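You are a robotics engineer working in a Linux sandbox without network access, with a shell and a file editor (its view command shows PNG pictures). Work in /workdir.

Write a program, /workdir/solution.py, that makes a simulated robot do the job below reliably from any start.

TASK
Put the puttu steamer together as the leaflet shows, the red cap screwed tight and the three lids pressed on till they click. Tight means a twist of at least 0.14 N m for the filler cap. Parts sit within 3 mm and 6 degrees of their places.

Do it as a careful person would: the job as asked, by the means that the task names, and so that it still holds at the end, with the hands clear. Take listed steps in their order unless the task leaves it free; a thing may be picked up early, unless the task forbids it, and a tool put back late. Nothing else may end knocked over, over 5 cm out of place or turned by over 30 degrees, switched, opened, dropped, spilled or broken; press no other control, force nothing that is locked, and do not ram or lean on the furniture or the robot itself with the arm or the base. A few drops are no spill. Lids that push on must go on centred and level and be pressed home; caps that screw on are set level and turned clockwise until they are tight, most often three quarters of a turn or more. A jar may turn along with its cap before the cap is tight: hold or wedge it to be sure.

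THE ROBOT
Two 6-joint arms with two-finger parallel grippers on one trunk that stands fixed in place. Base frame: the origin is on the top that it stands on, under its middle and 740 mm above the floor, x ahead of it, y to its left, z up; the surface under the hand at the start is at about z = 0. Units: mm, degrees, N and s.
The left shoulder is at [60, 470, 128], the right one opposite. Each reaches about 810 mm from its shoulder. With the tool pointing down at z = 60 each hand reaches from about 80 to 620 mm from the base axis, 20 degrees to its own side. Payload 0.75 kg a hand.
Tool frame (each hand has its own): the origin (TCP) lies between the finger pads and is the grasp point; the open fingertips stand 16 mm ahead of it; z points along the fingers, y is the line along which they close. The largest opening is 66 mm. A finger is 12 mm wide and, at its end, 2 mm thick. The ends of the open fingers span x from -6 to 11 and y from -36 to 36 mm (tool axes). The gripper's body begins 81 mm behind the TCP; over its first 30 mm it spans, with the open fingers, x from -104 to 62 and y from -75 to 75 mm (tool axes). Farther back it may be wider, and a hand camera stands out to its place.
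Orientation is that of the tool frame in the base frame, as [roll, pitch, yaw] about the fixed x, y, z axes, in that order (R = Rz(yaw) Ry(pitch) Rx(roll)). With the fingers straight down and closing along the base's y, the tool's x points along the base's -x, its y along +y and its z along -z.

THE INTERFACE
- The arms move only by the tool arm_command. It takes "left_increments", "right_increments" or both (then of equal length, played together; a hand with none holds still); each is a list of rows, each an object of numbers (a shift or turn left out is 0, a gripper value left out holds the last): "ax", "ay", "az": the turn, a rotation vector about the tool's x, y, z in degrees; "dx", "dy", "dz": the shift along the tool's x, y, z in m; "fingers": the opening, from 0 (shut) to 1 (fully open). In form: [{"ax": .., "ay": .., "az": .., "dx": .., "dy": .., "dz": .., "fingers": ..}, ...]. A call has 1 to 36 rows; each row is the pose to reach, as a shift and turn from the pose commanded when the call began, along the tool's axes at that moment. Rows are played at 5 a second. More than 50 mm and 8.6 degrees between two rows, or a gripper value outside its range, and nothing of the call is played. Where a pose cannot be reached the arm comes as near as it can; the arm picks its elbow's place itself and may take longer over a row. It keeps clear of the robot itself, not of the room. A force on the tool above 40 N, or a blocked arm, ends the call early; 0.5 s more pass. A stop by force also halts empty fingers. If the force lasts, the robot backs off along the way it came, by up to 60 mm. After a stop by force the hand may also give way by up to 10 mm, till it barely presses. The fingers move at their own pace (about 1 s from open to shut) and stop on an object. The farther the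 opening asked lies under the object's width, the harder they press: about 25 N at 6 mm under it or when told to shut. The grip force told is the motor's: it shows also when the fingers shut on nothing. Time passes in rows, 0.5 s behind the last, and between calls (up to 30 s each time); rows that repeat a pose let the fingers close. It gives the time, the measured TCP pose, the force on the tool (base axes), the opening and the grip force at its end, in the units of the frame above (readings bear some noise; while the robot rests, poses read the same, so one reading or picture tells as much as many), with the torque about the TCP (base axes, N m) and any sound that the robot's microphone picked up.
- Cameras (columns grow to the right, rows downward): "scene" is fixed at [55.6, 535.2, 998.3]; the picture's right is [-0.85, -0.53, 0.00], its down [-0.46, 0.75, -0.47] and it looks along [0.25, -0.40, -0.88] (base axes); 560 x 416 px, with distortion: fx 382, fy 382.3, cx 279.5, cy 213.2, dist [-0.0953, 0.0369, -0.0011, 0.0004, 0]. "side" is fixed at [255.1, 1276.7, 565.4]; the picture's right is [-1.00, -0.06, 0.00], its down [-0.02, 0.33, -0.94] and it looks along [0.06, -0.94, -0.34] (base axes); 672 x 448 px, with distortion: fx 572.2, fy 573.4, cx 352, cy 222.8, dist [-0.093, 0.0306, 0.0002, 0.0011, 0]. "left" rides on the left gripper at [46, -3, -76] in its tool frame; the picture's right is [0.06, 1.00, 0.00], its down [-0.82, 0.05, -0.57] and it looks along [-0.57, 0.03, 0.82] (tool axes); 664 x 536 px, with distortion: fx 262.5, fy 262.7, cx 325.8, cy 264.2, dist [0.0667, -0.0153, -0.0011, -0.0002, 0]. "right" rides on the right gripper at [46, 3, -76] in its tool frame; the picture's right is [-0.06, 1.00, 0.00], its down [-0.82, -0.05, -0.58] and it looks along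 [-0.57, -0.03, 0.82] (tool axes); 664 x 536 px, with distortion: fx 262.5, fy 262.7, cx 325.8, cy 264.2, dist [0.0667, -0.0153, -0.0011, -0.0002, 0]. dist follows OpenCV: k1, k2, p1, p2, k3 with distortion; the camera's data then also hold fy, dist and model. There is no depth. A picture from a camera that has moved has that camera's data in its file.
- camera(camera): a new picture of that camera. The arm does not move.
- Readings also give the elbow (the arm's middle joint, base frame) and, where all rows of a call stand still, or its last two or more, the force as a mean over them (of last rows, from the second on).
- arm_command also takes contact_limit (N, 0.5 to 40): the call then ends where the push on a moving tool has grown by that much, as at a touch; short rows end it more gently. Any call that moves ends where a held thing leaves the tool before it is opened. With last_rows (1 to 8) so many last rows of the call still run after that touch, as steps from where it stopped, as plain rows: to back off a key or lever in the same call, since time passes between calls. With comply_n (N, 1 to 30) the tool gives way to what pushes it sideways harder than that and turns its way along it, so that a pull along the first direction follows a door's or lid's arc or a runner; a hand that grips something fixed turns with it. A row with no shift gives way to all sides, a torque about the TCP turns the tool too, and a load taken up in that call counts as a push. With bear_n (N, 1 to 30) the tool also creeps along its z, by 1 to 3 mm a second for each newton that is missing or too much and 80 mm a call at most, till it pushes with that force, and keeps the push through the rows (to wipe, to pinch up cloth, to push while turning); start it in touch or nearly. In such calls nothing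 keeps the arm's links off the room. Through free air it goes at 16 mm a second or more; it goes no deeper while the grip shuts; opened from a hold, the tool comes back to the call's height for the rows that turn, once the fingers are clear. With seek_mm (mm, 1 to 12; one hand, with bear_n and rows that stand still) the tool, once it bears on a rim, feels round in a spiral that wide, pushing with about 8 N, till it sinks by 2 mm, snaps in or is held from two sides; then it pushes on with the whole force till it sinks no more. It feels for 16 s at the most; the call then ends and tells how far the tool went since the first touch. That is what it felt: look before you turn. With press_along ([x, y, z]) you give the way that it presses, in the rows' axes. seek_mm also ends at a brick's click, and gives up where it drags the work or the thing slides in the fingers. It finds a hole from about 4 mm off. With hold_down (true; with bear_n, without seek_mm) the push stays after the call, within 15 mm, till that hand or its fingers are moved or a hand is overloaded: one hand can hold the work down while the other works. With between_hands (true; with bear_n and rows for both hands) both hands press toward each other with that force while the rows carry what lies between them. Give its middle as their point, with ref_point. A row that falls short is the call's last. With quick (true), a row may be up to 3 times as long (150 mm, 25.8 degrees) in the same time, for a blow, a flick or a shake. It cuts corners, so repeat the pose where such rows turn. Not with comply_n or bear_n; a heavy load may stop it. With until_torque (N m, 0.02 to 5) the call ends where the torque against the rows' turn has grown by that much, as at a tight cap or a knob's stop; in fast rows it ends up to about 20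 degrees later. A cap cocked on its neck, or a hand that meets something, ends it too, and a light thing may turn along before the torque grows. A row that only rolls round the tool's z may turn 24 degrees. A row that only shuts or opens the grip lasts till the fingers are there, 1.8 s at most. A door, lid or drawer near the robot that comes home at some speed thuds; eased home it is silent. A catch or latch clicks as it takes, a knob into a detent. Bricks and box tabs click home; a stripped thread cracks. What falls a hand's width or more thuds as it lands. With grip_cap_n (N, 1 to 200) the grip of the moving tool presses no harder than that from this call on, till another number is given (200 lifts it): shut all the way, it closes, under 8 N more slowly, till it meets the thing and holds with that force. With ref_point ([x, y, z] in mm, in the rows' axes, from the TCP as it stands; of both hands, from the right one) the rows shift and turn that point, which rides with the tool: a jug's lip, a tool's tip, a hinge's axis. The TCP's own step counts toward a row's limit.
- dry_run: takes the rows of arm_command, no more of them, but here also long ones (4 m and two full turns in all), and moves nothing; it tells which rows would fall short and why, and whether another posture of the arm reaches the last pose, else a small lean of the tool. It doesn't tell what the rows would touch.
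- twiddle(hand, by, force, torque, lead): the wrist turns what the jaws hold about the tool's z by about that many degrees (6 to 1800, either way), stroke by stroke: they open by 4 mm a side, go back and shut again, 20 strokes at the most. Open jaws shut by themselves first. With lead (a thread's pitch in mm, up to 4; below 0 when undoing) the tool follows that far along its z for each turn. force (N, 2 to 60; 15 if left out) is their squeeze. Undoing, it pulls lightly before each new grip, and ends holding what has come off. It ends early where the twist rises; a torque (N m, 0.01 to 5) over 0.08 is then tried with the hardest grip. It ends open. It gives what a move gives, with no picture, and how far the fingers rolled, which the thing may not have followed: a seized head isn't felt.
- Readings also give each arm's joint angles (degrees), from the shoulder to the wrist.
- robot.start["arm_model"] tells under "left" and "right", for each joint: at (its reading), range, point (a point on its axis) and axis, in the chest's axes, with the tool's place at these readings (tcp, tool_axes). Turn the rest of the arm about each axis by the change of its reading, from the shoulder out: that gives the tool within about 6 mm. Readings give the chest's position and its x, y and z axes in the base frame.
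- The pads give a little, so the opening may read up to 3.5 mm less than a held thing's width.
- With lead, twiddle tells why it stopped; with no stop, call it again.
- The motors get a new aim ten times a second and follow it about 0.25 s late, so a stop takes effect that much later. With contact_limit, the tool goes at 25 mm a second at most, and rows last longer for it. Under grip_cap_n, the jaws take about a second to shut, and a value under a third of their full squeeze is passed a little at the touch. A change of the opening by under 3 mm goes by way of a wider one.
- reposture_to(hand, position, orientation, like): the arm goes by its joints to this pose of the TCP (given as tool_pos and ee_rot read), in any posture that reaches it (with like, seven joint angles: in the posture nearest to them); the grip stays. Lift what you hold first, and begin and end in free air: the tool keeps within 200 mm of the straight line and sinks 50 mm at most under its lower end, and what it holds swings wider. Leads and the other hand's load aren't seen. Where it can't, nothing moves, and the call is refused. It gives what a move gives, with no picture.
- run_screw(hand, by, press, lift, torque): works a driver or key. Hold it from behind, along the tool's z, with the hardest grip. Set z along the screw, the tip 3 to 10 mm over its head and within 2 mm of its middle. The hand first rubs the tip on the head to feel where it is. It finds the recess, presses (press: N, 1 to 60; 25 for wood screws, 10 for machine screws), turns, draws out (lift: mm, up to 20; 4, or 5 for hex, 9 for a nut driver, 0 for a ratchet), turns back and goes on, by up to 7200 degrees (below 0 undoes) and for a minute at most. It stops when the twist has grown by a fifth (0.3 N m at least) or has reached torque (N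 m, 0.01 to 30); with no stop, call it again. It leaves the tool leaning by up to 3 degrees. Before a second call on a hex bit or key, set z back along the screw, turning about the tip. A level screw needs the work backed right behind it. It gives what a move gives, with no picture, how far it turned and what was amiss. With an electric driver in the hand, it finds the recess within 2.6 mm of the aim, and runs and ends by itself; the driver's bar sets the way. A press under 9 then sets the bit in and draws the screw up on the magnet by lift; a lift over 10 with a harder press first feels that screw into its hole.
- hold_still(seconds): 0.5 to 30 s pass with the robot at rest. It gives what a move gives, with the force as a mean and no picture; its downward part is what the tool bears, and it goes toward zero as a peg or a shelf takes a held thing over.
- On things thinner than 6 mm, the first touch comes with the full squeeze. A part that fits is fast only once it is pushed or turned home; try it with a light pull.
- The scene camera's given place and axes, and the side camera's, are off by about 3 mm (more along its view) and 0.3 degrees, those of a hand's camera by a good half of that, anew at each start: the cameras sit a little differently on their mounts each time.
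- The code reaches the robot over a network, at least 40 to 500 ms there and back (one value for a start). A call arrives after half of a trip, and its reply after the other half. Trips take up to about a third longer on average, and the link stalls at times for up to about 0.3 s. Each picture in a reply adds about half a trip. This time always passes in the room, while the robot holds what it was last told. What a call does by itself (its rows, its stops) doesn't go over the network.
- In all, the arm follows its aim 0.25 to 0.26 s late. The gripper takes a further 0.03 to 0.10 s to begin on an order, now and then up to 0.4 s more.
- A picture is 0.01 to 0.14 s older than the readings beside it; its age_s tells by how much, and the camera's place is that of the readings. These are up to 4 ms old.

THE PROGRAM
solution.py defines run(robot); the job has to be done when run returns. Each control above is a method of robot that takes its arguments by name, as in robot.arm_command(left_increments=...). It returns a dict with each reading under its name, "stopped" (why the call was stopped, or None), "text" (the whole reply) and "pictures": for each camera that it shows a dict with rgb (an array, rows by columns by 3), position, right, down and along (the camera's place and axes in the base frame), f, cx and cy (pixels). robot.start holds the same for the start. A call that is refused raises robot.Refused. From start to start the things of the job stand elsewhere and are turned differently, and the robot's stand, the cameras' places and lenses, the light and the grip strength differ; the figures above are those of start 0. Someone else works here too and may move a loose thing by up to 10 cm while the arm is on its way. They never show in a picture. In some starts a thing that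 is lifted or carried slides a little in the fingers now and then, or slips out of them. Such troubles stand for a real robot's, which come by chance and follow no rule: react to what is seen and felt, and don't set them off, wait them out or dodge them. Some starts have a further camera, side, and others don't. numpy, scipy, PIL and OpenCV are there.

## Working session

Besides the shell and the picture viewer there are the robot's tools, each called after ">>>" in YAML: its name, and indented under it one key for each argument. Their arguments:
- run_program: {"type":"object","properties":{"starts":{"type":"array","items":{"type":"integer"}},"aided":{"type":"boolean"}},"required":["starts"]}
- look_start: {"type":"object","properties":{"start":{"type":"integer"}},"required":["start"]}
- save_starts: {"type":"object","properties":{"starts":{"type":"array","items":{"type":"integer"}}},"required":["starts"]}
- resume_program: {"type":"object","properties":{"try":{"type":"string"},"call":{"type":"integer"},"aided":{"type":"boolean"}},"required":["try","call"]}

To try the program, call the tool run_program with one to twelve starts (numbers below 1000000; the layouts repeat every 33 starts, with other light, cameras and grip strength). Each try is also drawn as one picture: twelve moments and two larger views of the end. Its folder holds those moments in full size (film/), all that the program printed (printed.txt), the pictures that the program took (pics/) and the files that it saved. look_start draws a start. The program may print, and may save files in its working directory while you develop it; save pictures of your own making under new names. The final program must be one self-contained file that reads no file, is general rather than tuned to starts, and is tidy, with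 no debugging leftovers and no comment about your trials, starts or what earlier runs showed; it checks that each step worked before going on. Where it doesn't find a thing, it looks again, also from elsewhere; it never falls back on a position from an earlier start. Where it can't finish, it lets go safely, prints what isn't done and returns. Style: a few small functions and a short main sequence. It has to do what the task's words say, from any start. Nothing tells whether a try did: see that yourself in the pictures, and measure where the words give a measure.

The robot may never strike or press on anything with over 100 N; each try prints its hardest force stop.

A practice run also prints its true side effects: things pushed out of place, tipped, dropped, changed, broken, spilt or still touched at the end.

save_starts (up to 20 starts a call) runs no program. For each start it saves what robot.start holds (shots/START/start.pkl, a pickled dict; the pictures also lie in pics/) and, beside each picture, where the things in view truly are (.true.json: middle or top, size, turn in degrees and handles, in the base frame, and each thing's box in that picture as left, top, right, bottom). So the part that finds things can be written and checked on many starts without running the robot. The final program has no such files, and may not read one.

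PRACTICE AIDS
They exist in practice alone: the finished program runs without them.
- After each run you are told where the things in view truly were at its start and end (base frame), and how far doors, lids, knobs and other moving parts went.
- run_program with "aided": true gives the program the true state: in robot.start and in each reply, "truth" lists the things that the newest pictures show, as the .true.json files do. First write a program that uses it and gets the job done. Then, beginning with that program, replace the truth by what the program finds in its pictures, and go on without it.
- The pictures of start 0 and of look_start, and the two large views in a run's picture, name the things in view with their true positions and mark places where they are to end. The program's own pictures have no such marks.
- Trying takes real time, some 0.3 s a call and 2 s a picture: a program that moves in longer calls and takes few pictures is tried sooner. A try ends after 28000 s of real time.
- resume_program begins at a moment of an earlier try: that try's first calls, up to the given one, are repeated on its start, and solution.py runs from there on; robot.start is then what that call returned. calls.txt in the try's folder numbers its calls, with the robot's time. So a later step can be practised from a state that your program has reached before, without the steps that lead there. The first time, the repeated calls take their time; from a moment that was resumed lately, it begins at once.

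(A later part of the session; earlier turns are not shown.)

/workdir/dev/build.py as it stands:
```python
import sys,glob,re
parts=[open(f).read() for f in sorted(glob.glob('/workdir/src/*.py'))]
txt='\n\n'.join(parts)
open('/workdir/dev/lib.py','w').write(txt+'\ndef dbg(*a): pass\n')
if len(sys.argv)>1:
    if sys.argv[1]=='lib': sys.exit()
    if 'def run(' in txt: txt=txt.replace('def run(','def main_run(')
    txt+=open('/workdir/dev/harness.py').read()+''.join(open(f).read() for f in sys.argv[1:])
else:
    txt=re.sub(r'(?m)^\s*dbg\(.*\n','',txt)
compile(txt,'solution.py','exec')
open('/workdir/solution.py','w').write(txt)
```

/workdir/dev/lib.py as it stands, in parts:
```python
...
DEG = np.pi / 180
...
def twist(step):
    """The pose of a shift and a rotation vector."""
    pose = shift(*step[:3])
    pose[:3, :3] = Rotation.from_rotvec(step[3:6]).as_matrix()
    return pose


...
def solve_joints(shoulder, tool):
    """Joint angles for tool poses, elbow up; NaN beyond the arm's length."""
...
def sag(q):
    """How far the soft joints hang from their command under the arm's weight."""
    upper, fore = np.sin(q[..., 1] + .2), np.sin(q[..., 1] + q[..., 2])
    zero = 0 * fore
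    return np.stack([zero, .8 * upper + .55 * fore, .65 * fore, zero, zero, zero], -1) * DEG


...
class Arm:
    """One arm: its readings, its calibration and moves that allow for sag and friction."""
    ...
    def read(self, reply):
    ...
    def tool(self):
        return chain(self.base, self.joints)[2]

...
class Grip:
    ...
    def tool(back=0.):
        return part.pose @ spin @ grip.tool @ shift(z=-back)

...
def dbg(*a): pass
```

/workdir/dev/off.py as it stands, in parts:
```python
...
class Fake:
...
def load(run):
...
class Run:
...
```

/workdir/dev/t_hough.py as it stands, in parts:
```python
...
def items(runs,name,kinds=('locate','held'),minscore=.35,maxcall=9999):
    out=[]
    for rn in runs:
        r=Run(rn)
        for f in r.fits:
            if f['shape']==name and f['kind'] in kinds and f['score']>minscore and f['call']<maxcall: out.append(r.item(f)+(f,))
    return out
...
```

```bash
cd /workdir; python3 dev/build.py dev/none.py; for s in 33 45 50 52 53 54; do echo "--- $s"; grep -E "== (TROUBLE|DROP|shove|settle)" runs/018_start$s/dbg.txt | cut -c1-150; done
```

```text
--- 33
162 398s == DROP tube@[406.7 102.6 100.7] t92
164 401s == TROUBLE a part has slipped from the fingers 
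291 679s == shove tube@[388.7  54.8  28.4] t93 13.44 [ 68.8 -40.8   0. ]
444 985s == DROP coir grip@[ 244.4 -380.5   81.1] t92
446 988s == TROUBLE a part has slipped from the fingers 
624 1339s == DROP lid@[ 338.9 -257.1  143.1] t98
626 1342s == TROUBLE a part has slipped from the fingers 
721 1544s == TROUBLE the lid did not stay where it was put 
--- 45
58 155s == DROP cap@[ 425.2 -391.7  135.8] t96
60 157s == TROUBLE a part has slipped from the fingers 
323 698s == TROUBLE the tube does not go on 
580 1188s == DROP coir grip@[348.1 167.3 100.5] t91
582 1191s == TROUBLE a part has slipped from the fingers 
702 1440s == DROP lid@[ 315.5 -272.6   93.4] t85
704 1443s == TROUBLE a part has slipped from the fingers 
--- 50
58 152s == DROP cap@[ 340.3 -301.    74.1] t86
60 155s == TROUBLE a part has slipped from the fingers 
591 1230s == DROP coir grip@[315.8 167.6  88.6] t93
593 1233s == TROUBLE a part has slipped from the fingers 
682 1425s == shove coir grip@[367.2 172.9  28.4] t93 inf None
682 1425s == TROUBLE no coir grip can be brought to its place 
728 1537s == shove coir grip@[365.  172.8  29. ] t90 inf None
728 1537s == TROUBLE no coir grip can be brought to its place 
774 1654s == shove coir grip@[364.9 173.3  27.7] t89 inf None
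774 1654s == TROUBLE no coir grip can be brought to its place 
819 1771s == shove coir grip@[365.6 175.3  27.3] t93 inf None
819 1771s == TROUBLE no coir grip can be brought to its place 
--- 52
59 160s == DROP cap@[ 264.5 -122.2  114.2] t98
61 162s == TROUBLE a part has slipped from the fingers 
454 966s == DROP coir grip@[208.8 241.1  89.6] t89
456 970s == TROUBLE a part has slipped from the fingers 
572 1203s == TROUBLE a part has slipped from the fingers 
--- 53
173 413s == DROP tube@[382.3 264.6 148.3] t92
175 416s == TROUBLE a part has slipped from the fingers 
413 886s == DROP coir grip@[ 421.9 -151.3   95.7] t86
415 889s == TROUBLE a part has slipped from the fingers 
562 1185s == DROP lid@[ 267.9 -301.4   80.5] t92
564 1188s == TROUBLE a part has slipped from the fingers 
687 1446s == TROUBLE the lid did not stay where it was put 
--- 54
58 155s == DROP cap@[ 261.7 -138.5  100.4] t87
60 158s == TROUBLE a part has slipped from the fingers 
203 439s == TROUBLE the cap does not go on 
616 1257s == DROP coir grip@[ 241.8 -361.2  109.8] t92
618 1260s == TROUBLE a part has slipped from the fingers 
812 1715s == DROP lid@[ 308.9 -269.9   86.5] t85
814 1717s == TROUBLE a part has slipped from the fingers 
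939 1980s == TROUBLE the lid did not stay where it was put 
```

>>> run_program:
  starts: [100,106,110]
  aided: true

```text
start 100: the program ran to its end; ended at 902 s after 490 calls; force stops 0; side effects: none; picture: runs/020_start100/film.png
truly, at the start (base frame, mm): puttu steamer middle [367.0, -94.0, 50.0], turned -93.0 degrees; puttu tube middle [448.0, 111.0, 75.0], turned -127.0 degrees; stemmed sieve middle [488.0, -525.0, 56.0], turned -42.0 degrees; coir grip middle [264.0, 215.0, 32.0], turned -5.0 degrees; puttu tube middle [468.0, 290.0, 75.0], turned 63.0 degrees; stemmed sieve middle [333.0, -470.0, 56.0], turned -175.0 degrees; coir grip middle [386.0, 385.0, 20.0], turned 81.0 degrees; puttu tube middle [367.0, 198.0, 75.0], turned -91.0 degrees; stemmed sieve middle [341.0, -559.0, 44.0], turned -42.0 degrees; coir grip middle [178.0, 50.0, 20.0], turned -131.0 degrees; filler cap middle [221.0, -317.0, 22.0], turned 11.0 degrees; vented lid middle [218.0, -396.0, 28.0], turned 146.0 degrees; vented lid middle [417.0, -422.0, 28.0], turned 78.0 degrees; vented lid middle [200.0, -219.0, 16.0], turned 109.0 degrees; tube board middle [372.0, 205.0, 6.0], turned -90.0 degrees; sieve board middle [371.0, -392.0, 6.0], turned -90.0 degrees
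truly, at the end (base frame, mm): puttu steamer middle [366.0, -95.0, 50.0], turned -93.0 degrees; puttu tube middle [338.0, -139.0, 145.0], turned -72.0 degrees; stemmed sieve middle [343.0, -48.0, 144.0], turned 30.0 degrees; coir grip middle [419.0, -98.0, 138.0], turned 62.0 degrees; puttu tube middle [418.0, -98.0, 145.0], turned 108.0 degrees; stemmed sieve middle [338.0, -139.0, 144.0], turned -124.0 degrees; coir grip middle [342.0, -48.0, 138.0], turned -47.0 degrees; puttu tube middle [342.0, -49.0, 145.0], turned -115.0 degrees; stemmed sieve middle [418.0, -98.0, 144.0], turned 21.0 degrees; coir grip middle [337.0, -139.0, 138.0], turned -144.0 degrees; filler cap middle [366.0, -95.0, 92.0], turned 5.0 degrees; vented lid middle [338.0, -139.0, 211.0], turned 75.0 degrees; vented lid middle [342.0, -49.0, 211.0], turned 125.0 degrees; vented lid middle [418.0, -98.0, 211.0], turned 94.0 degrees; sieve board middle [371.0, -392.0, 6.0], turned -90.0 degrees; tube board middle [372.0, 205.0, 6.0], turned -90.0 degrees
The steamer is put together.

start 106: the program ran to its end; ended at 1016 s after 545 calls; force stops 0; side effects: none; picture: runs/020_start106/film.png
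truly, at the start (base frame, mm): puttu steamer middle [383.0, -45.0, 50.0], turned -95.0 degrees; puttu tube middle [440.0, 156.0, 75.0], turned -61.0 degrees; stemmed sieve middle [352.0, -243.0, 56.0], turned -13.0 degrees; coir grip middle [546.0, 369.0, 27.0], turned 180.0 degrees; puttu tube middle [518.0, 290.0, 75.0], turned -167.0 degrees; stemmed sieve middle [274.0, -384.0, 56.0], turned -153.0 degrees; coir grip middle [361.0, 326.0, 32.0], turned -143.0 degrees; puttu tube middle [230.0, 52.0, 63.0], turned 87.0 degrees; stemmed sieve middle [347.0, -520.0, 44.0], turned 27.0 degrees; coir grip middle [231.0, 186.0, 32.0], turned 175.0 degrees; filler cap middle [224.0, -118.0, 10.0], turned 69.0 degrees; vented lid middle [370.0, -379.0, 28.0], turned 58.0 degrees; vented lid middle [543.0, -361.0, 22.0], turned 16.0 degrees; vented lid middle [238.0, -257.0, 28.0], turned 153.0 degrees; tube board middle [372.0, 255.0, 6.0], turned -90.0 degrees; sieve board middle [365.0, -353.0, 6.0], turned -92.0 degrees
truly, at the end (base frame, mm): puttu steamer middle [378.0, -58.0, 50.0], turned -100.0 degrees; puttu tube middle [360.0, -9.0, 145.0], turned -79.0 degrees; stemmed sieve middle [360.0, -9.0, 144.0], turned 37.0 degrees; coir grip middle [428.0, -68.0, 138.0], turned 128.0 degrees; puttu tube middle [429.0, -68.0, 145.0], turned 136.0 degrees; stemmed sieve middle [343.0, -99.0, 144.0], turned 168.0 degrees; coir grip middle [360.0, -9.0, 138.0], turned 156.0 degrees; puttu tube middle [344.0, -98.0, 145.0], turned 65.0 degrees; stemmed sieve middle [428.0, -68.0, 144.0], turned 132.0 degrees; coir grip middle [343.0, -99.0, 138.0], turned 155.0 degrees; filler cap middle [378.0, -58.0, 92.0], turned 61.0 degrees; vented lid middle [429.0, -68.0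, 211.0], turned 109.0 degrees; vented lid middle [360.0, -9.0, 211.0], turned 57.0 degrees; vented lid middle [344.0, -98.0, 211.0], turned 149.0 degrees; sieve board middle [365.0, -353.0, 6.0], turned -92.0 degrees; tube board middle [372.0, 255.0, 6.0], turned -90.0 degrees
The steamer is put together.

start 110: the program ran to its end; ended at 1129 s after 591 calls; force stops 0; side effects: none; picture: runs/020_start110/film.png
truly, at the start (base frame, mm): puttu steamer middle [317.0, -96.0, 50.0], turned -94.0 degrees; puttu tube middle [611.0, 192.0, 28.0], turned -31.0 degrees; stemmed sieve middle [139.0, -338.0, 44.0], turned -31.0 degrees; coir grip middle [243.0, 376.0, 27.0], turned -85.0 degrees; puttu tube middle [403.0, 121.0, 75.0], turned -17.0 degrees; stemmed sieve middle [256.0, -320.0, 56.0], turned 169.0 degrees; coir grip middle [426.0, 305.0, 32.0], turned 95.0 degrees; puttu tube middle [173.0, 172.0, 75.0], turned 152.0 degrees; stemmed sieve middle [444.0, -573.0, 44.0], turned 154.0 degrees; coir grip middle [238.0, 283.0, 32.0], turned -173.0 degrees; filler cap middle [366.0, -573.0, 10.0], turned 124.0 degrees; vented lid middle [283.0, -471.0, 28.0], turned 122.0 degrees; vented lid middle [113.0, -225.0, 16.0], turned 53.0 degrees; vented lid middle [410.0, -483.0, 28.0], turned 156.0 degrees; tube board middle [320.0, 208.0, 6.0], turned -91.0 degrees; sieve board middle [322.0, -395.0, 6.0], turned -90.0 degrees
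truly, at the end (base frame, mm): puttu steamer middle [313.0, -99.0, 50.0], turned -95.0 degrees; puttu tube middle [364.0, -104.0, 145.0], turned -21.0 degrees; stemmed sieve middle [282.0, -143.0, 144.0], turned -83.0 degrees; coir grip middle [364.0, -103.0, 138.0], turned 129.0 degrees; puttu tube middle [290.0, -52.0, 145.0], turned -39.0 degrees; stemmed sieve middle [365.0, -103.0, 144.0], turned -118.0 degrees; coir grip middle [282.0, -142.0, 138.0], turned 176.0 degrees; puttu tube middle [283.0, -142.0, 145.0], turned 127.0 degrees; stemmed sieve middle [290.0, -53.0, 144.0], turned -138.0 degrees; coir grip middle [290.0, -52.0, 138.0], turned 74.0 degrees; filler cap middle [313.0, -99.0, 92.0], turned -146.0 degrees; vented lid middle [283.0, -142.0, 211.0], turned 178.0 degrees; vented lid middle [364.0, -104.0, 211.0], turned 87.0 degrees; vented lid middle [290.0, -52.0, 211.0], turned -145.0 degrees; sieve board middle [322.0, -395.0, 6.0], turned -90.0 degrees; tube board middle [320.0, 208.0, 6.0], turned -91.0 degrees
Looking again: a part has slipped from the fingers
The steamer is put together.
```

```bash
cd /workdir; python3 - <<'E'
import glob,json,os
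fs=sorted([f for f in glob.glob('runs/019_start100/pics/*.json') if not os.path.basename(f).startswith('000_')],key=lambda f:int(os.path.basename(f).split('_')[0]))
cam=[l.split() for l in open('runs/019_start100/calls.txt') if 'camera' in l]
print(len(fs),len(cam),json.load(open(fs[0])).keys())
out=[]
for f,c in list(zip(fs,cam))[60:190]:
    p=json.load(open(f))['position']
    out.append('%s/%s:%s%.0fs(%d,%d,%d)'%(os.path.basename(f).split('_')[0],c[0],os.path.basename(f).split('_')[1][0],float(c[1]),*p))
print(' '.join(out))
E
cat dev/mont.py
```

```text
509 509 dict_keys(['position', 'right', 'down', 'along', 'f', 'cx', 'cy', 'fy', 'dist', 'model', 'age_s'])
281/245:r506s(401,-510,203) 283/247:r508s(409,-511,175) 292/255:r520s(417,-511,200) 295/258:r526s(360,-136,380) 298/261:r530s(301,-101,376) 304/266:r538s(302,-101,343) 310/272:r547s(291,-116,331) 313/275:r554s(255,-532,190) 315/277:r556s(265,-533,165) 323/284:r567s(272,-536,190) 325/286:r572s(420,-186,381) 327/288:r574s(370,-141,367) 332/293:r581s(369,-145,342) 338/299:r591s(358,-158,330) 340/301:r595s(264,-468,212) 343/303:r597s(268,-469,186) 349/309:r606s(269,-468,213) 352/312:r611s(343,-186,388) 354/314:r613s(295,-173,381) 359/319:r621s(294,-179,359) 361/321:r624s(292,-180,375) 367/326:r632s(288,-182,354) 369/328:r634s(287,-185,371) 373/332:r640s(291,-186,354) 375/334:r643s(292,-185,368) 379/338:r648s(291,-185,342) 385/344:r658s(280,-196,331) 389/347:r665s(157,13,160) 391/349:r666s(158,15,131) 397/355:r676s(159,13,133) 400/358:r681s(267,-110,338) 402/360:r683s(305,-163,324) 406/364:r689s(304,-166,301) 415/372:r702s(363,-197,307) 418/375:r710s(166,106,108) 420/377:r712s(173,124,79) 427/384:r723s(202,152,89) 430/387:r730s(401,-206,285) 433/390:r734s(454,-167,292) 438/394:r740s(455,-168,261) 447/403:r756s(430,-208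,283) 450/406:l767s(344,491,130) 452/408:l769s(351,479,107) 460/415:l780s(354,453,111) 463/418:l786s(362,48,304) 466/421:l790s(308,17,300) 470/425:l796s(307,21,268) 478/433:l810s(357,67,298) 482/436:r820s(349,-432,155) 484/438:r822s(354,-430,129) 490/444:r831s(356,-431,153) 493/447:r837s(253,-56,335) 495/449:r839s(306,-88,323) 500/454:r846s(306,-92,296) 506/460:r854s(298,-102,346) 509/463:r860s(164,-270,143) 511/465:r862s(166,-267,117) 518/471:r871s(168,-265,143) 521/474:r877s(424,-179,337) 523/476:r879s(380,-134,323) 528/481:r887s(376,-135,296) 534/487:r895s(367,-145,347) 537/490:r901s(196,-405,170) 539/492:r903s(194,-407,144) 546/498:r912s(191,-407,168) 554/506:l934s(216,360,411) 556/508:l938s(537,438,374) 558/510:l942s(446,249,410) 560/512:l946s(203,21,426) 562/514:l950s(321,194,411) 564/516:l954s(188,261,435) 567/518:l958s(250,87,426) 569/520:l963s(261,511,425) 571/522:l966s(293,515,427) 573/524:l968s(534,480,419) 576/527:r979s(218,-366,421) 578/529:r982s(529,-381,381) 580/531:r985s(482,-235,421) 582/533:r989s(186,2,445) 584/535:r994s(318,-170,404) 586/537:r998s(206,-227,431) 588/539:r1002s(230,-62,443) 590/541:r1006s(275,-495,428) 592/543:r1009s(279,-525,430) 595/545:r1013s(538,-460,414) 599/549:r1031s(356,-19,340) 604/554:l1042s(239,375,418) 606/556:l1045s(544,444,373) 608/558:l1049s(464,246,423) 610/560:l1053s(217,27,431) 612/562:l1058s(366,199,406) 614/564:l1062s(206,253,421) 617/566:l1066s(212,47,443) 619/568:l1072s(254,514,416) 621/570:l1074s(270,521,436) 623/572:l1078s(543,409,420) 626/575:r1090s(239,-367,418) 628/577:r1093s(542,-423,391) 630/579:r1097s(456,-228,411) 632/581:r1100s(191,-18,437) 634/583:r1105s(357,-192,409) 636/585:r1109s(213,-263,421) 638/587:r1113s(209,-51,434) 641/589:r1118s(287,-512,425) 643/591:r1121s(289,-508,427) 645/593:r1124s(541,-433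,425) 650/598:l1151s(243,383,413) 652/600:l1154s(531,440,371) 654/602:l1158s(490,265,411) 656/604:l1162s(189,33,433) 658/606:l1166s(354,195,401) 660/608:l1170s(201,239,422) 662/610:l1175s(202,43,427) 665/612:l1180s(266,490,415) 667/614:l1183s(292,501,431) 669/616:l1186s(537,464,419) 672/619:r1197s(241,-366,417) 674/621:r1200s(548,-433,376) 676/623:r1205s(464,-259,414) 678/625:r1208s(221,-16,434) 680/627:r1213s(368,-206,405) 682/629:r1217s(218,-258,424) 684/631:r1221s(236,-61,440) 686/633:r1226s(300,-493,421) 688/635:r1228s(303,-531,439) 690/637:r1232s(544,-410,419) 696/642:l1259s(227,361,418) 698/644:l1262s(520,384,378) 700/646:l1265s(451,215,418) 702/648:l1268s(189,27,431)
import sys
from PIL import Image, ImageDraw
def mont(files,out,cols=2,scale=1.0,rot=False,crop=None,label=True):
    ims=[]
    for f in files:
        im=Image.open(f).convert('RGB') if isinstance(f,str) else Image.fromarray(f)
        if crop: im=im.crop(crop)
        if rot: im=im.rotate(180)
        if scale!=1: im=im.resize((int(im.width*scale),int(im.height*scale)),Image.LANCZOS)
        if label and isinstance(f,str): ImageDraw.Draw(im).text((3,3),'/'.join(f.split('/')[-3:]).replace('/pics',''),fill=(255,255,0))
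        ims.append(im)
    w=max(i.width for i in ims);h=max(i.height for i in ims)
    rows=(len(ims)+cols-1)//cols
    M=Image.new('RGB',(w*cols,h*rows))
    for k,i in enumerate(ims): M.paste(i,((k%cols)*w,(k//cols)*h))
    M.save(out)
if __name__=='__main__':
    import argparse
    a=argparse.ArgumentParser();a.add_argument('files',nargs='+');a.add_argument('-o',default='/workdir/view/m.png');a.add_argument('-c',type=int,default=2);a.add_argument('-s',type=float,default=1);a.add_argument('-r',action='store_true');a.add_argument('--crop',type=int,nargs=4)
    a=a.parse_args();mont(a.files,a.o,a.c,a.s,a.r,a.crop)
```

```bash
cd /workdir/runs/019_start100; python3 ../../dev/mont.py pics/537_right.png pics/539_right.png pics/546_right.png pics/599_right.png -c 2 -s .8 -o /workdir/view/a.png; sed -n '496,506p' calls.txt; grep -l . pics/*_right.json | python3 -c "
import sys,json
for f in sorted(sys.stdin.read().split(),key=lambda f:int(f.split('/')[1].split('_')[0])):
    p=json.load(open(f))['position']
    if int(f.split('/')[1].split('_')[0])>600 and p[2]<370: print(f,[round(x) for x in p])"
```

```text
496 909.5 s arm_command
497 911.6 s arm_command
498 911.7 s camera
499 917.3 s arm_command
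500 918.4 s arm_command
501 921.0 s arm_command
502 922.8 s arm_command
503 928.6 s arm_command
504 929.5 s arm_command
505 933.9 s arm_command
506 934.0 s camera
pics/786_right.json [162, -293, 150]
pics/788_right.json [162, -296, 126]
pics/1203_right.json [429, -63, 338]
```

View /workdir/view/a.png

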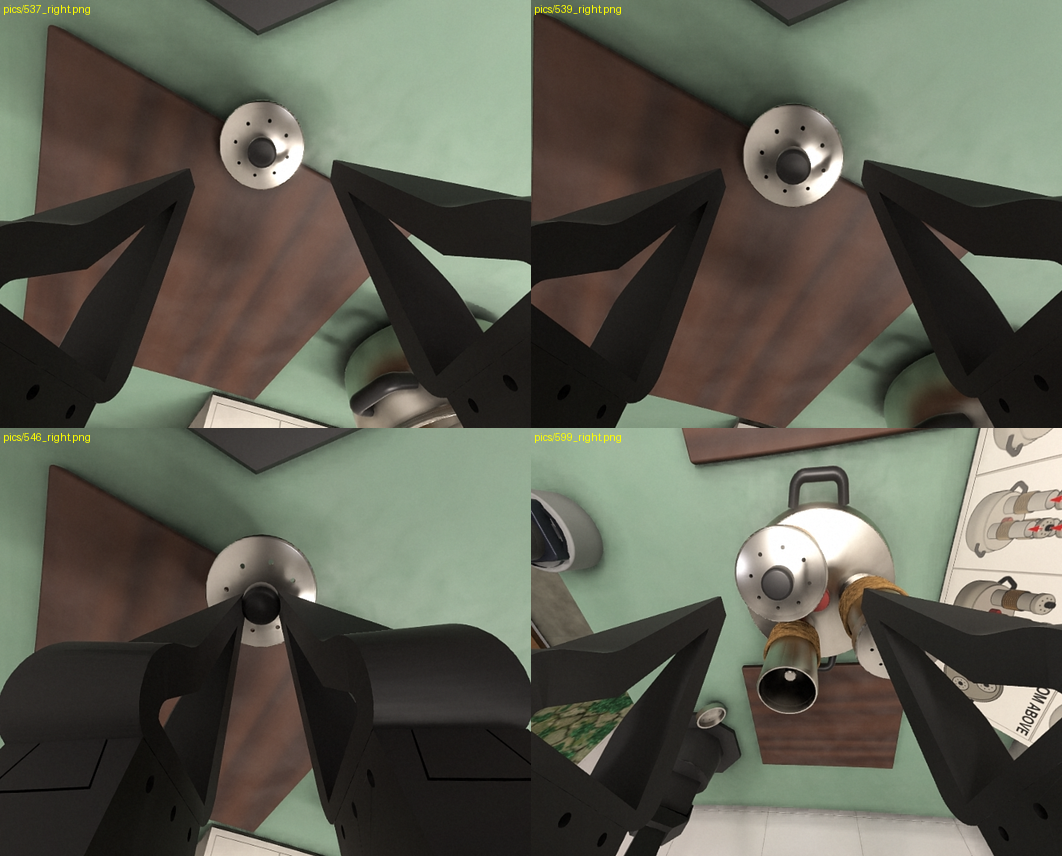

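```bash
cd /workdir/runs/019_start100; ls pics | grep -E "^(582|586|78[0-9]|79[0-9]|80[0-9]|8[12][0-9])_right.png" | tr '\n' ' '; python3 ../../dev/mont.py pics/586_right.png pics/786_right.png pics/788_right.png film/11_2952s.png -c 2 -s .8 -o /workdir/view/a.png
```

```text
582_right.png 586_right.png 781_right.png 786_right.png 788_right.png 821_right.png 823_right.png 826_right.png 828_right.png 
```

View /workdir/view/a.png

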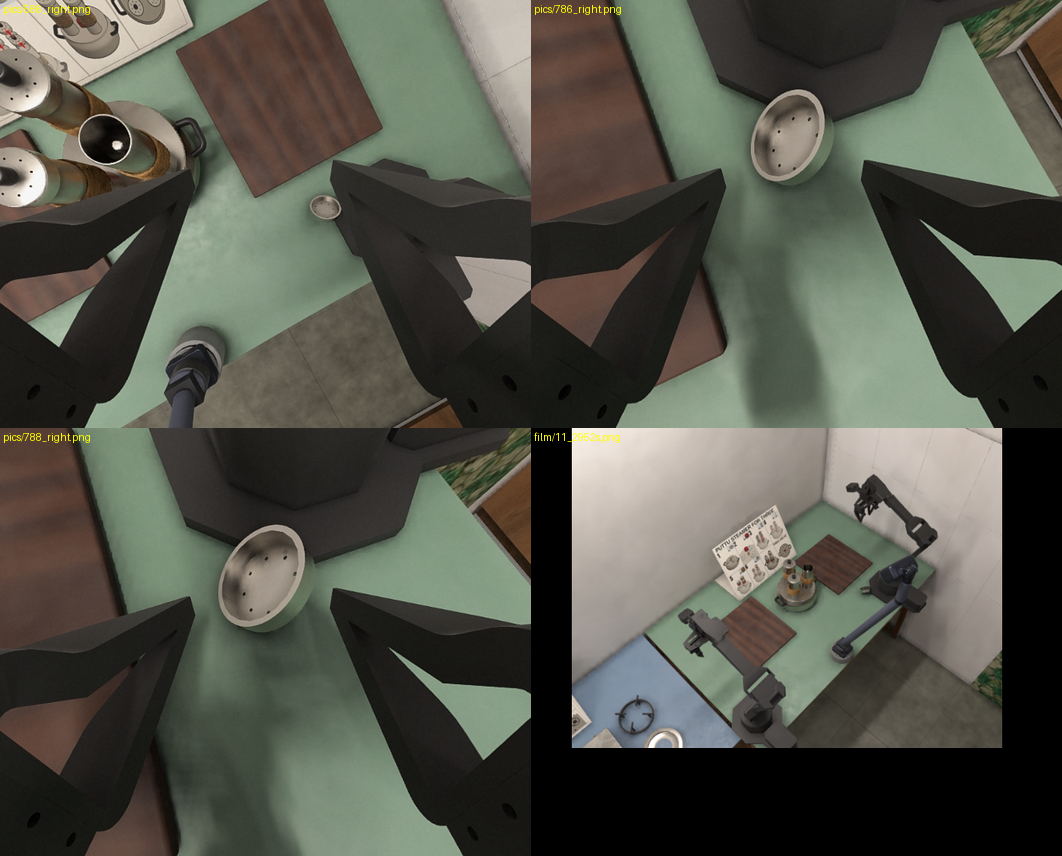

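```bash
cd /workdir; awk '$1>=265 && $1<=323' runs/018_start45/dbg.txt | cut -c1-150 | grep -v "^[0-9]* [0-9]*s \(at grip\|lined\|opened\)" | head -60; cat dev/show.py
```

```text
265 601s held v265 tube@[ 376.6 -127.1  150.9] t0 0.82 [ 0.  -0.1  0.  -0.  -0.2  0. ]
266 603s down [-0.5  1.8 82.5] [0.5 0.  7.2]
271 611s locate v271 tube@[ 377.4 -126.4  146. ] t1 0.76 [-1.3 -1.3 -0.5 -0.8  0.9 -0. ]
271 611s result [ 0.6  0.2 82.3] 0.55 0.76
271 611s == tube [297.3 310.   73.5] 0.47 left 40.00 66.67 3.59 False
274 620s locate v274 tube@[296.9 310.7  75.9] t1 0.85 [-0.3  0.7  2.4 -0.2  0.2  0. ]
276 622s locate v276 tube@[297.  310.5  76.2] t1 0.84 [ 0.1 -0.2  0.3  0.  -0.   0. ]
281 632s shut 49.40 33.40 [-1.2 -1.   4.5]
283 634s held v283 tube@[296.4 312.  119.3] t0 0.85 [-0.   0.3  0.2  0.2 -0.5 -0.1]
283 634s fitting 3.19 0 32
286 642s held v286 tube@[491.8 -16.5 197.6] t1 0.83 [ 0.1 -0.  -0.1 -0.   0.1  0. ]
286 642s locate v286 pot@[399.9 -79.5  51.2] t0 0.93 [-0.2  0.1  0.1 -0.1  0.   0.2]
289 646s held v289 tube@[453.3 -76.4 186.8] t0 0.87 [ 0.   0.  -0.  -0.   0.1  0. ]
289 646s locate v289 pot@[399.8 -80.   51. ] t0 0.92 [-0.  -0.5 -0.2 -0.1  0.1  0.2]
290 649s over [2.7 0.8 4. ] [  7.2 -10.7   1.4]
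291 650s over [ 0.5 -0.1  0.5] [  6.6 -10.4  -1.1]
292 652s entered [ 0.6  0.3 -3. ] [ 8.4 -9.1  4.7]
293 652s held v293 tube@[452.6 -76.6 161. ] t0 0.82 [-0.3 -0.   0.1 -0.   1.2  0. ]
295 655s held v295 tube@[452.2 -76.  175.4] t1 0.84 [-0. -0.  0.  0.  0. -0.]
295 655s locate v295 pot@[399.8 -80.3  51.3] t0 0.91 [-0.  -0.3  0.4  0.1 -0.1  0.2]
296 657s over [ 0.9  1.3 11.9] [-2.2  1.9  0.2]
297 659s over [3.3 1.2 4.4] [ 1.3 -2.4  1.5]
298 661s over [3.6 0.5 3.4] [-0.8 -0.5  2. ]
299 663s entered [ 7.   2.8 -0.8] [ 5.1 -7.8 10.3]
300 663s held v300 tube@[454.6 -82.7 163.7] t2 0.85 [-0.8 -0.   0.3 -0.   3.9  0. ]
302 666s held v302 tube@[454.5 -81.7 169.6] t4 0.85 [-0.1  0.   0.  -0.   0.4  0. ]
302 666s locate v302 pot@[400.6 -79.8  51.4] t0 0.77 [ 0.8  0.5  0.1  0.1 -0.  -0.4]
303 668s over [ 0.4  0.1 -2.5] [  8.2 -12.4   0.5]
304 670s over [ 2.  -1.8  4.1] [ 5.4 -7.3 -1.3]
305 672s over [ 2.1 -1.7  3.3] [  9.2 -12.8  -0.5]
306 674s entered [ 0.4 -0.7 -3.7] [ 4.  -5.4  4.1]
307 674s held v307 tube@[452.1 -77.3 160.8] t0 0.84 [-0.2 -0.   0.1  0.   0.7 -0. ]
309 676s SLID 0.60 0.88
309 676s held v309 tube@[451.2 -74.5 170.7] t1 0.88 [-0.   0.  -0.1 -0.   0.5  0. ]
309 676s locate v309 pot@[400.4 -79.7  51. ] t0 0.77 [-0.2  0.1 -0.4 -0.   0.   0. ]
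310 678s over [ 4.3  0.6 21. ] [-3.3  3.2 -1.9]
311 681s over [ 5.3  4.7 11. ] [-1.6  0.8  0.7]
312 683s over [3.9 5.2 0.9] [ 4.2 -3.4  3.6]
313 685s entered [5.7 7.  0.2] [-0.9  2.9  5.3]
314 685s held v314 tube@[459.1 -80.8 164.3] t1 0.86 [-0.5  0.   0.3  0.   2.2 -0. ]
316 688s held v316 tube@[457.7 -80.7 171.8] t2 0.86 [-0.   0.  -0.1  0.   0.2 -0. ]
316 688s locate v316 pot@[400.2 -79.6  50.8] t0 0.93 [-0.2  0.1 -0.2 -0.   0.   1. ]
317 690s over [3.5 1.6 1.6] [  8.7 -10.6  -0.7]
318 692s over [ 4.1 -0.4  5.8] [  7.2 -11.8  -0.3]
319 693s over [ 4.5 -0.8  4.5] [ 4.6 -7.3  0.8]
320 696s entered [7.1 1.9 1.3] [ 3.6 -7.8  5.4]
321 696s held v321 tube@[454.  -81.5 165.1] t1 0.85 [-0.1 -0.   0.1  0.   0.5  0. ]
323 698s held v323 tube@[453.2 -80.2 176.5] t1 0.90 [-0.   0.  -0.   0.   0.1 -0. ]
323 698s locate v323 pot@[400.1 -79.8  51. ] t0 0.83 [-0.1 -0.2  0.2 -0.  -0.   0.2]
323 698s == TROUBLE the tube does not go on 
# show.py run cols size item...   item: call[h|l|f][r]  (held/locate/full, r=raw)
from off import *
import re
r=Run(sys.argv[1]);cols,size=int(sys.argv[2]),int(sys.argv[3]);ims=[]
for a in sys.argv[4:]:
    m=re.match(r'(\d+)([hlf]?)(r?)',a);c=int(m[1])
    if m[2]=='f':
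        v=r.view(c);im=(255*(v.rgb/255.)**.8).astype(np.uint8)
        for f in r.fits:
            if f['call']==c and not m[3]:
                w,p,o=r.item(f);dots(im,v.project(outline(p,w,o)[0]),r=8)
        cv2.putText(im,str(c),(3,20),0,.7,(255,255,0),2);ims.append(cv2.resize(im,(size,size*536//664),interpolation=cv2.INTER_AREA))
    else: ims+=r.show(c,{'h':'held','l':'locate','':None}[m[2]],size,bool(m[3]))
mont(ims,'/workdir/view/a.png',cols)
```

```bash
cd /workdir/dev; python3 - <<'E'
from off import *
r=Run('018_start45');a=r.arms['left']
cmd=None
for c in range(284,323):
    n,k,rep=r.calls[c]
    if n!='arm_command': continue
    a.read(rep);row=k['left_increments'][-1]
    print(c,len(k['left_increments']),(a.motors/DEG).round(2),a.tool[:3,3].round(1),np.round([row[x]*1e3 for x in('dx','dy','dz')],1),a.force,[l for l in rep['text'].split('\n') if 'reach' in l or 'short' in l][:1])
E
```

```text
284 17 [-51.    -1.02  82.71  12.39  59.55 -66.47] [387.1 121.8 324.7] [  -6.  -150.5 -252.3] [-0.1 -0.8 -3.6] []
285 13 [-46.51  36.27  50.28  -7.27  55.09   6.75] [491.1 -16.7 201.9] [ 18.4 -61.3 209.2] [-9.2  9.7 -3.9] []
287 5 [-50.13  37.57  45.66  -4.8   58.76   2.62] [465.6 -40.6 212.4] [ -7.2 -39.   -3.7] [-6.8  8.2 -4.1] []
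288 6 [-53.69  43.55  39.14  -1.75  58.76  -2.38] [452.7 -76.4 190.8] [ -2.6 -31.3  30.6] [-7.4 11.8 -3.8] []
290 8 [-53.86  43.43  43.11  -1.73  54.71  -2.49] [452.6 -79.1 171.8] [ 7.6 -0.9  7.8] [  7.2 -10.7   1.4] []
291 5 [-53.85  42.96  44.5   -1.59  54.06  -2.87] [451.9 -77.2 168.3] [-0.1  5.8 -3.3] [  6.6 -10.4  -1.1] []
292 8 [-53.83  41.97  47.31  -1.64  51.44  -2.8 ] [451.8 -76.5 164.9] [ 9.9  0.7 10.3] [ 8.4 -9.1  4.7] []
294 7 [-53.75  42.07  44.27  -1.7   54.57  -2.87] [451.7 -75.5 179.4] [-12.7  -0.4 -13. ] [-1.7  2.4 -2.8] []
296 6 [-53.88  42.02  44.58  -1.23  53.5   -3.48] [452.8 -77.3 180.1] [ 5.5 -5.3  8.6] [-2.2  1.9  0.2] []
297 7 [-54.03  42.19  45.83  -1.14  51.79  -3.45] [452.6 -79.5 172.6] [ 4.3 -0.9  7.2] [ 1.3 -2.4  1.5] []
298 5 [-54.    42.28  45.82  -1.59  51.83  -2.78] [451.9 -80.  171.6] [0.4 5.  1.1] [-0.8 -0.5  2. ] []
299 9 [-54.06  42.09  47.5   -1.41  49.14  -2.88] [453.5 -82.2 167.4] [13.3  2.2 13.3] [ 5.1 -7.8 10.3] []
301 7 [-53.99  42.6   45.1   -1.5   51.91  -3.11] [453.3 -81.2 173. ] [-21.5  -2.8 -19.2] [-6.6  7.5 -4.3] []
303 8 [-53.77  39.87  52.48  -2.13  45.07  -2.08] [452.7 -77.7 165.4] [ 3.1  0.  -5.2] [  8.2 -12.4   0.5] []
304 7 [-53.88  38.58  54.13  -2.66  43.42  -1.38] [450.  -78.2 172. ] [-4.5 -6.4 -6.6] [ 5.4 -7.3 -1.3] []
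305 3 [-53.83  38.25  55.07  -2.92  42.41  -1.17] [449.9 -77.8 171.2] [0.6 6.4 0.8] [  9.2 -12.8  -0.5] []
306 9 [-53.78  37.97  56.98  -2.6   40.58  -1.3 ] [450.6 -76.1 164.2] [17.3  2.7 16.2] [ 4.  -5.4  4.1] []
308 7 [-53.84  37.25  56.23  -1.88  42.26  -1.94] [449.7 -73.6 174.2] [-23.3  -2.3 -25.2] [ 0.6  0.1 -5.7] []
310 6 [-53.83  37.29  54.45  -2.69  41.96  -1.56] [451.5 -78.9 188.4] [-1.9 -0.1  7.5] [-3.3  3.2 -1.9] []
311 9 [-53.45  38.14  54.93  -3.44  40.56  -0.6 ] [455.7 -79.5 178.3] [13.4  3.  14.1] [-1.6  0.8  0.7] []
312 7 [-53.48  38.53  55.89  -3.02  39.74  -0.67] [456.1 -78.9 168.3] [ 9.9 -3.2  6.6] [ 4.2 -3.4  3.6] []
313 9 [-53.5   38.37  56.79  -2.58  38.03  -1.74] [457.6 -79.4 167.5] [ 9.5 -1.   7.5] [-0.9  2.9  5.3] []
315 7 [-53.61  38.37  54.97  -2.44  40.54  -2.12] [456.  -79.5 175.3] [-29.9   0.1 -24.1] [-1.3  3.3 -3.8] []
317 6 [-53.92  37.37  58.41  -1.71  37.29  -2.83] [453.1 -78.4 168.5] [ 7.6 -3.3 -0.7] [  8.7 -10.6  -0.7] []
318 6 [-54.18  36.54  59.46  -1.05  36.33  -4.07] [451.  -78.3 172.6] [-2.3 -0.8 -3.7] [  7.2 -11.8  -0.3] []
319 5 [-54.2   36.52  59.79  -1.19  35.9   -3.96] [450.6 -78.5 171.3] [6.9 5.4 7.2] [ 4.6 -7.3  0.8] []
320 10 [-54.08  36.4   61.37  -1.89  33.01  -2.47] [452.  -79.9 168.1] [11.6  2.5 10.6] [ 3.6 -7.8  5.4] []
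322 7 [-54.02  35.86  60.03  -1.89  35.12  -2.22] [451.6 -78.6 179.4] [-30.9  -3.4 -24.5] [ 1.5 -2.5 -4.1] []
```

```bash
cd /workdir/dev; cat > fr2.py <<'E'
from off import *
import glob
def data(name):
    log=pickle.load(open(name+'/log.pkl','rb'));calls=[e for e in log if e[0]!='note'];rb=Fake(calls[0][2]);out={}
    for side in('left','right'):
        a=Arm(rb,side);cmd=a.reading.copy();rows_=[];seg=0;qc=solve_joints(a.shoulder,cmd);d=np.zeros(6)
        for c,(n,k,rep) in enumerate(calls):
            if n!='arm_command' or side+'_increments' not in k: continue
            before=a.motors.copy();a.read(rep)
            P=[cmd@twist(np.array([r[x] for x in('dx','dy','dz','ax','ay','az')])*[1e3,1e3,1e3,DEG,DEG,DEG]) for r in k[side+'_increments']]
            Q=solve_joints(a.shoulder,np.array(P))
            if rep['stopped'] or 'out of reach' in rep['text'] or np.isnan(Q).any():
                cmd=a.reading.copy();seg+=1;qc=a.motors.copy();continue
            Q=np.r_[qc[None],Q];cmd=P[-1];qc=Q[-1]
            # how far the command has gone in its last direction
            run=np.zeros(6)
            for j in range(6):
                x=Q[:,j];s=0
                for dx in np.diff(x)[::-1]:
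                    if abs(dx)<1e-5: continue
                    if s*dx<0: break
                    s+=dx
                run[j]=s
            rows_.append(np.r_[c,seg,a.motors,qc-a.motors,run,a.tool[2,3],a.opening])
        out[side]=np.array(rows_)
    return out
if __name__=='__main__':
    D={n[-11:]:data(n) for n in sorted(glob.glob('/workdir/runs/01[68]_*')+glob.glob('/workdir/runs/020_*'))}
    pickle.dump(D,open('fr2.pkl','wb'))
E
python3 fr2.py; python3 - <<'E'
from off import *
D=pickle.load(open('fr2.pkl','rb'))
for n,d in D.items():
    line=n
    for side in('left','right'):
        X=d[side];q=X[:,2:8];e=(X[:,8:14]+sag(q))/DEG;run=X[:,14:20]/DEG
        line+=' |'
        for j in (0,1,2,4):
            ok=np.abs(run[:,j])>2.5
            segs=np.unique(X[ok,1]);g=np.abs(sag(q)[:,1 if j==1 else 2]/DEG)
            A=np.c_[np.sign(run[:,j]),np.sign(run[:,j])*(g-.8 if j==1 else g-.55)*(j in(1,2)),g,X[:,1:2]==segs][ok];y=e[ok,j];w=np.ones(len(y))
            for _ in range(8):
                p=np.linalg.lstsq(A*w[:,None],y*w,rcond=None)[0];r=y-A@p;w=1/np.sqrt(1+(r/.2)**2)
            line+=' %.2f'%p[0]+('%+.2f'%p[1] if j==1 else '')+'(%.2f)'%np.median(np.abs(r))
    print(line)
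E
```

```text
016_start30 | -0.15(0.46) 0.59+0.56(0.14) 0.53(0.20) 0.20(0.16) | -0.01(0.45) 0.66+0.22(0.23) 0.59(0.30) 0.16(0.22)
016_start31 | -0.17(0.22) 0.63+0.47(0.16) 0.26(0.51) 0.11(0.29) | 0.12(0.35) 0.62+0.81(0.26) 0.57(0.34) 0.11(0.24)
016_start34 | -0.03(0.24) 0.55+0.67(0.14) 0.26(0.19) 0.18(0.18) | 0.07(0.40) 0.46+0.39(0.36) 0.12(0.30) 0.13(0.20)
016_start35 | 0.19(0.22) 0.54+0.81(0.24) 0.69(0.38) 0.12(0.20) | 0.26(0.13) 0.53+0.14(0.13) 0.38(0.25) 0.13(0.20)
016_start36 | -0.19(0.21) 0.59+0.48(0.13) 0.52(0.27) 0.13(0.24) | 0.24(0.29) 0.58+0.63(0.25) 0.60(0.22) 0.13(0.25)
016_start37 | 0.12(0.25) 0.61+0.68(0.11) 0.11(0.31) 0.24(0.20) | 0.24(0.21) 0.38+0.37(0.42) 0.26(0.36) 0.16(0.30)
016_start38 | 0.29(0.15) 0.52+0.47(0.14) 0.28(0.34) 0.19(0.18) | 0.08(0.24) 0.64+0.88(0.21) 0.66(0.35) 0.15(0.21)
016_start40 | -0.19(0.12) 0.56+0.49(0.11) 0.05(0.21) 0.19(0.26) | 0.25(0.21) 0.62+0.70(0.20) 0.45(0.34) 0.21(0.24)
016_start42 | -0.08(0.32) 0.66+0.58(0.12) 0.46(0.30) 0.19(0.21) | 0.25(0.15) 0.56+0.53(0.13) 0.38(0.18) 0.10(0.17)
016_start47 | -0.27(0.66) 0.86+1.03(0.27) 0.35(0.66) 0.16(0.36) | 0.18(0.19) 0.65+0.67(0.15) 0.22(0.29) 0.15(0.24)
016_start57 | 0.28(0.25) 0.64+0.59(0.25) 0.22(0.44) 0.15(0.27) | 0.31(0.11) 0.58+0.61(0.14) 0.44(0.23) 0.13(0.20)
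016_start58 | 0.29(0.11) 0.65+0.82(0.13) 0.37(0.17) 0.22(0.15) | 0.28(0.16) 0.59+0.28(0.19) 0.42(0.33) 0.18(0.28)
018_start33 | 0.23(0.26) 0.55+0.49(0.14) 0.35(0.23) 0.17(0.25) | -0.13(0.66) 0.54+0.57(0.36) 0.37(0.41) 0.10(0.28)
018_start45 | 0.04(0.44) 0.54+0.56(0.14) 0.43(0.35) 0.26(0.29) | 0.23(0.35) 0.65+0.70(0.32) 0.33(0.44) 0.15(0.29)
018_start50 | 0.19(0.32) 0.77+1.00(0.36) 0.45(0.66) 0.11(0.28) | -0.08(0.68) 0.46+0.25(0.17) 0.34(0.18) 0.16(0.20)
018_start52 | 0.17(0.28) 0.63+0.34(0.15) 0.54(0.35) 0.21(0.27) | -0.03(0.37) 0.49+0.49(0.28) 0.32(0.31) 0.12(0.26)
018_start53 | -0.26(0.48) 0.57+0.59(0.24) 0.72(0.51) 0.20(0.28) | 0.20(0.26) 0.51+0.59(0.17) 0.47(0.36) 0.16(0.27)
018_start54 | -0.10(0.27) 0.58+0.45(0.13) -0.36(0.36) 0.22(0.25) | 0.07(0.37) 0.59+0.55(0.21) 0.44(0.27) 0.19(0.27)
20_start100 | 0.10(0.10) 0.59+0.44(0.10) -0.23(0.25) 0.14(0.22) | -0.04(0.33) 0.48+0.91(0.34) 0.45(0.36) 0.15(0.22)
20_start106 | -0.21(0.16) 0.57+0.67(0.13) -0.14(0.27) 0.12(0.23) | 0.27(0.17) 0.58+0.47(0.17) 0.48(0.24) 0.05(0.16)
20_start110 | -0.16(0.51) 0.64+0.56(0.20) 0.48(0.38) 0.18(0.18) | 0.22(0.26) 0.64+0.71(0.31) 0.14(0.24) 0.17(0.28)
```

```bash
cd /workdir/dev; cat > ent.py <<'E'
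import glob,re,sys,collections,numpy as np
C=collections.defaultdict(collections.Counter);Z=[];L=[];N=[]
for f in sorted(sum([glob.glob('/workdir/runs/%s*/dbg.txt'%p) for p in sys.argv[1:]],[])):
    kind=None;n=0;ov=[]
    for l in open(f):
        w=l.split()
        if len(w)<3: continue
        if w[2]=='==':
            if n: C[kind][n]+=1
            kind=w[3];n=0
        elif w[2]=='over': ov.append([float(x) for x in re.search(r'\[(.*?)\]',l)[1].split()])
        elif w[2]=='entered':
            if n==0: Z.append([ov[0][2]-9,ov[1][2]-6]);L.append([np.hypot(*ov[0][:2]),np.hypot(*ov[-1][:2])]);N.append(len(ov))
            n+=1;ov=[]
    if n: C[kind][n]+=1
for k,c in C.items(): print(k,sorted(c.items()))
P=[50,75,90,97]
print('z err first, second',np.percentile(np.abs(Z),P,0).T.round(1).tolist(),'lateral first,last',np.percentile(L,P,0).T.round(1).tolist(),'glides',np.mean(N).round(2))
E
python3 ent.py 016 018 020
```

```text
cap [(1, 21), (5, 1)]
tube [(1, 62), (3, 1), (5, 1)]
sieve [(1, 55), (2, 8)]
coir [(1, 57), (3, 3), (4, 1)]
lid [(1, 56), (3, 1)]
z err first, second [[2.1, 4.3, 5.9, 9.1], [1.2, 2.5, 4.6, 7.5]] lateral first,last [[1.6, 2.9, 3.8, 4.9], [0.7, 1.2, 1.9, 2.3]] glides 2.69
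```

```bash
cd /workdir/dev; cat > fr3.py <<'E'
from off import *
import glob
def seqs(name):
    log=pickle.load(open(name+'/log.pkl','rb'));calls=[e for e in log if e[0]!='note'];rb=Fake(calls[0][2]);out=[]
    for side in('left','right'):
        a=Arm(rb,side);cmd=a.reading.copy();seg=[]
        for c,(n,k,rep) in enumerate(calls):
            if n!='arm_command' or side+'_increments' not in k: continue
            a.read(rep)
            P=np.array([cmd@twist(np.array([r[x] for x in('dx','dy','dz','ax','ay','az')])*[1e3,1e3,1e3,DEG,DEG,DEG]) for r in k[side+'_increments']])
            if rep['stopped'] or 'out of reach' in rep['text']:
                out.append((name[-11:],side,a.shoulder,seg));seg=[];cmd=a.reading.copy();continue
            cmd=P[-1];seg.append((c,P,a.motors.copy(),a.opening,a.force.copy()))
        out.append((name[-11:],side,a.shoulder,seg))
    return [o for o in out if len(o[3])>60]
R=[]
for n in sorted(glob.glob('/workdir/runs/01[68]_*')+glob.glob('/workdir/runs/020_*')):
    contact=set()
    for l in open(n+'/dbg.txt'):
        w=l.split()
        if len(w)>2 and w[2] in('entered','down','step','turned','set','shut','opened','at'): contact|={int(w[0]),int(w[0])+1}|({int(w[0])-1,int(w[0])-2} if w[2] in('opened','turned') else set())
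    for name,side,sh,seg in seqs(n):
        last=np.array([s[1][-1] for s in seg]);q=np.array([s[2] for s in seg]);free=np.array([s[0] not in contact for s in seg])
        dq=np.r_[np.zeros((1,6)),np.diff(q,axis=0)];big=(np.abs(dq)>3*DEG)&free[:,None];g=sag(q)
        def res(x):
            e=(solve_joints(sh,twist(x[:6]*[1,1,1,DEG,DEG,DEG])@last)-q+g)/DEG
            m=np.sign(dq)*x[6:12];m[:,1]+=np.sign(dq[:,1])*x[12]*g[:,1]/DEG+x[14]*g[:,1]/DEG;m[:,2]+=np.sign(dq[:,2])*x[13]*g[:,2]/DEG+x[15]*g[:,2]/DEG
            return np.r_[np.nan_to_num((e-m-x[16:22])[big]),x[16:22]*.05,x[12:16]*.05]
        x=least_squares(res,np.zeros(22),loss='soft_l1',f_scale=.2).x
        G=twist(x[:6]*[1,1,1,DEG,DEG,DEG])
        R.append(dict(name=name,side=side,x=x,calls=[s[0] for s in seg],Q=[solve_joints(sh,G@s[1]) for s in seg],q=q,free=free,big=big,opening=np.array([s[3] for s in seg]),sh=sh,rms=np.median(np.abs(res(x)))))
pickle.dump(R,open('fr3.pkl','wb'))
X=np.array([r['x'] for r in R]);print(len(R),np.median([r['rms'] for r in R]))
for p in(15,50,85): print(np.percentile(X[:,6:],p,0))
E
time python3 fr3.py
```

```text
63 0.11528330796301096
[ 0.23 -0.05 -1.29  0.09  0.05  0.24  0.52 -0.75 -0.33 -2.88 -0.   -0.07 -0.43 -0.06 -0.12 -0.08]
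[ 0.3   0.06 -0.03  0.15  0.1   0.3   0.64  0.72 -0.22 -1.06 -0.    0.06  0.6   0.01 -0.05 -0.01]
[ 0.34  0.17  0.88  0.19  0.13  0.35  0.8   2.85 -0.1   0.78  0.    0.19  1.88  0.09  0.09  0.04]
real	0m6.534s
user	0m8.273s
sys	0m0.060s
```

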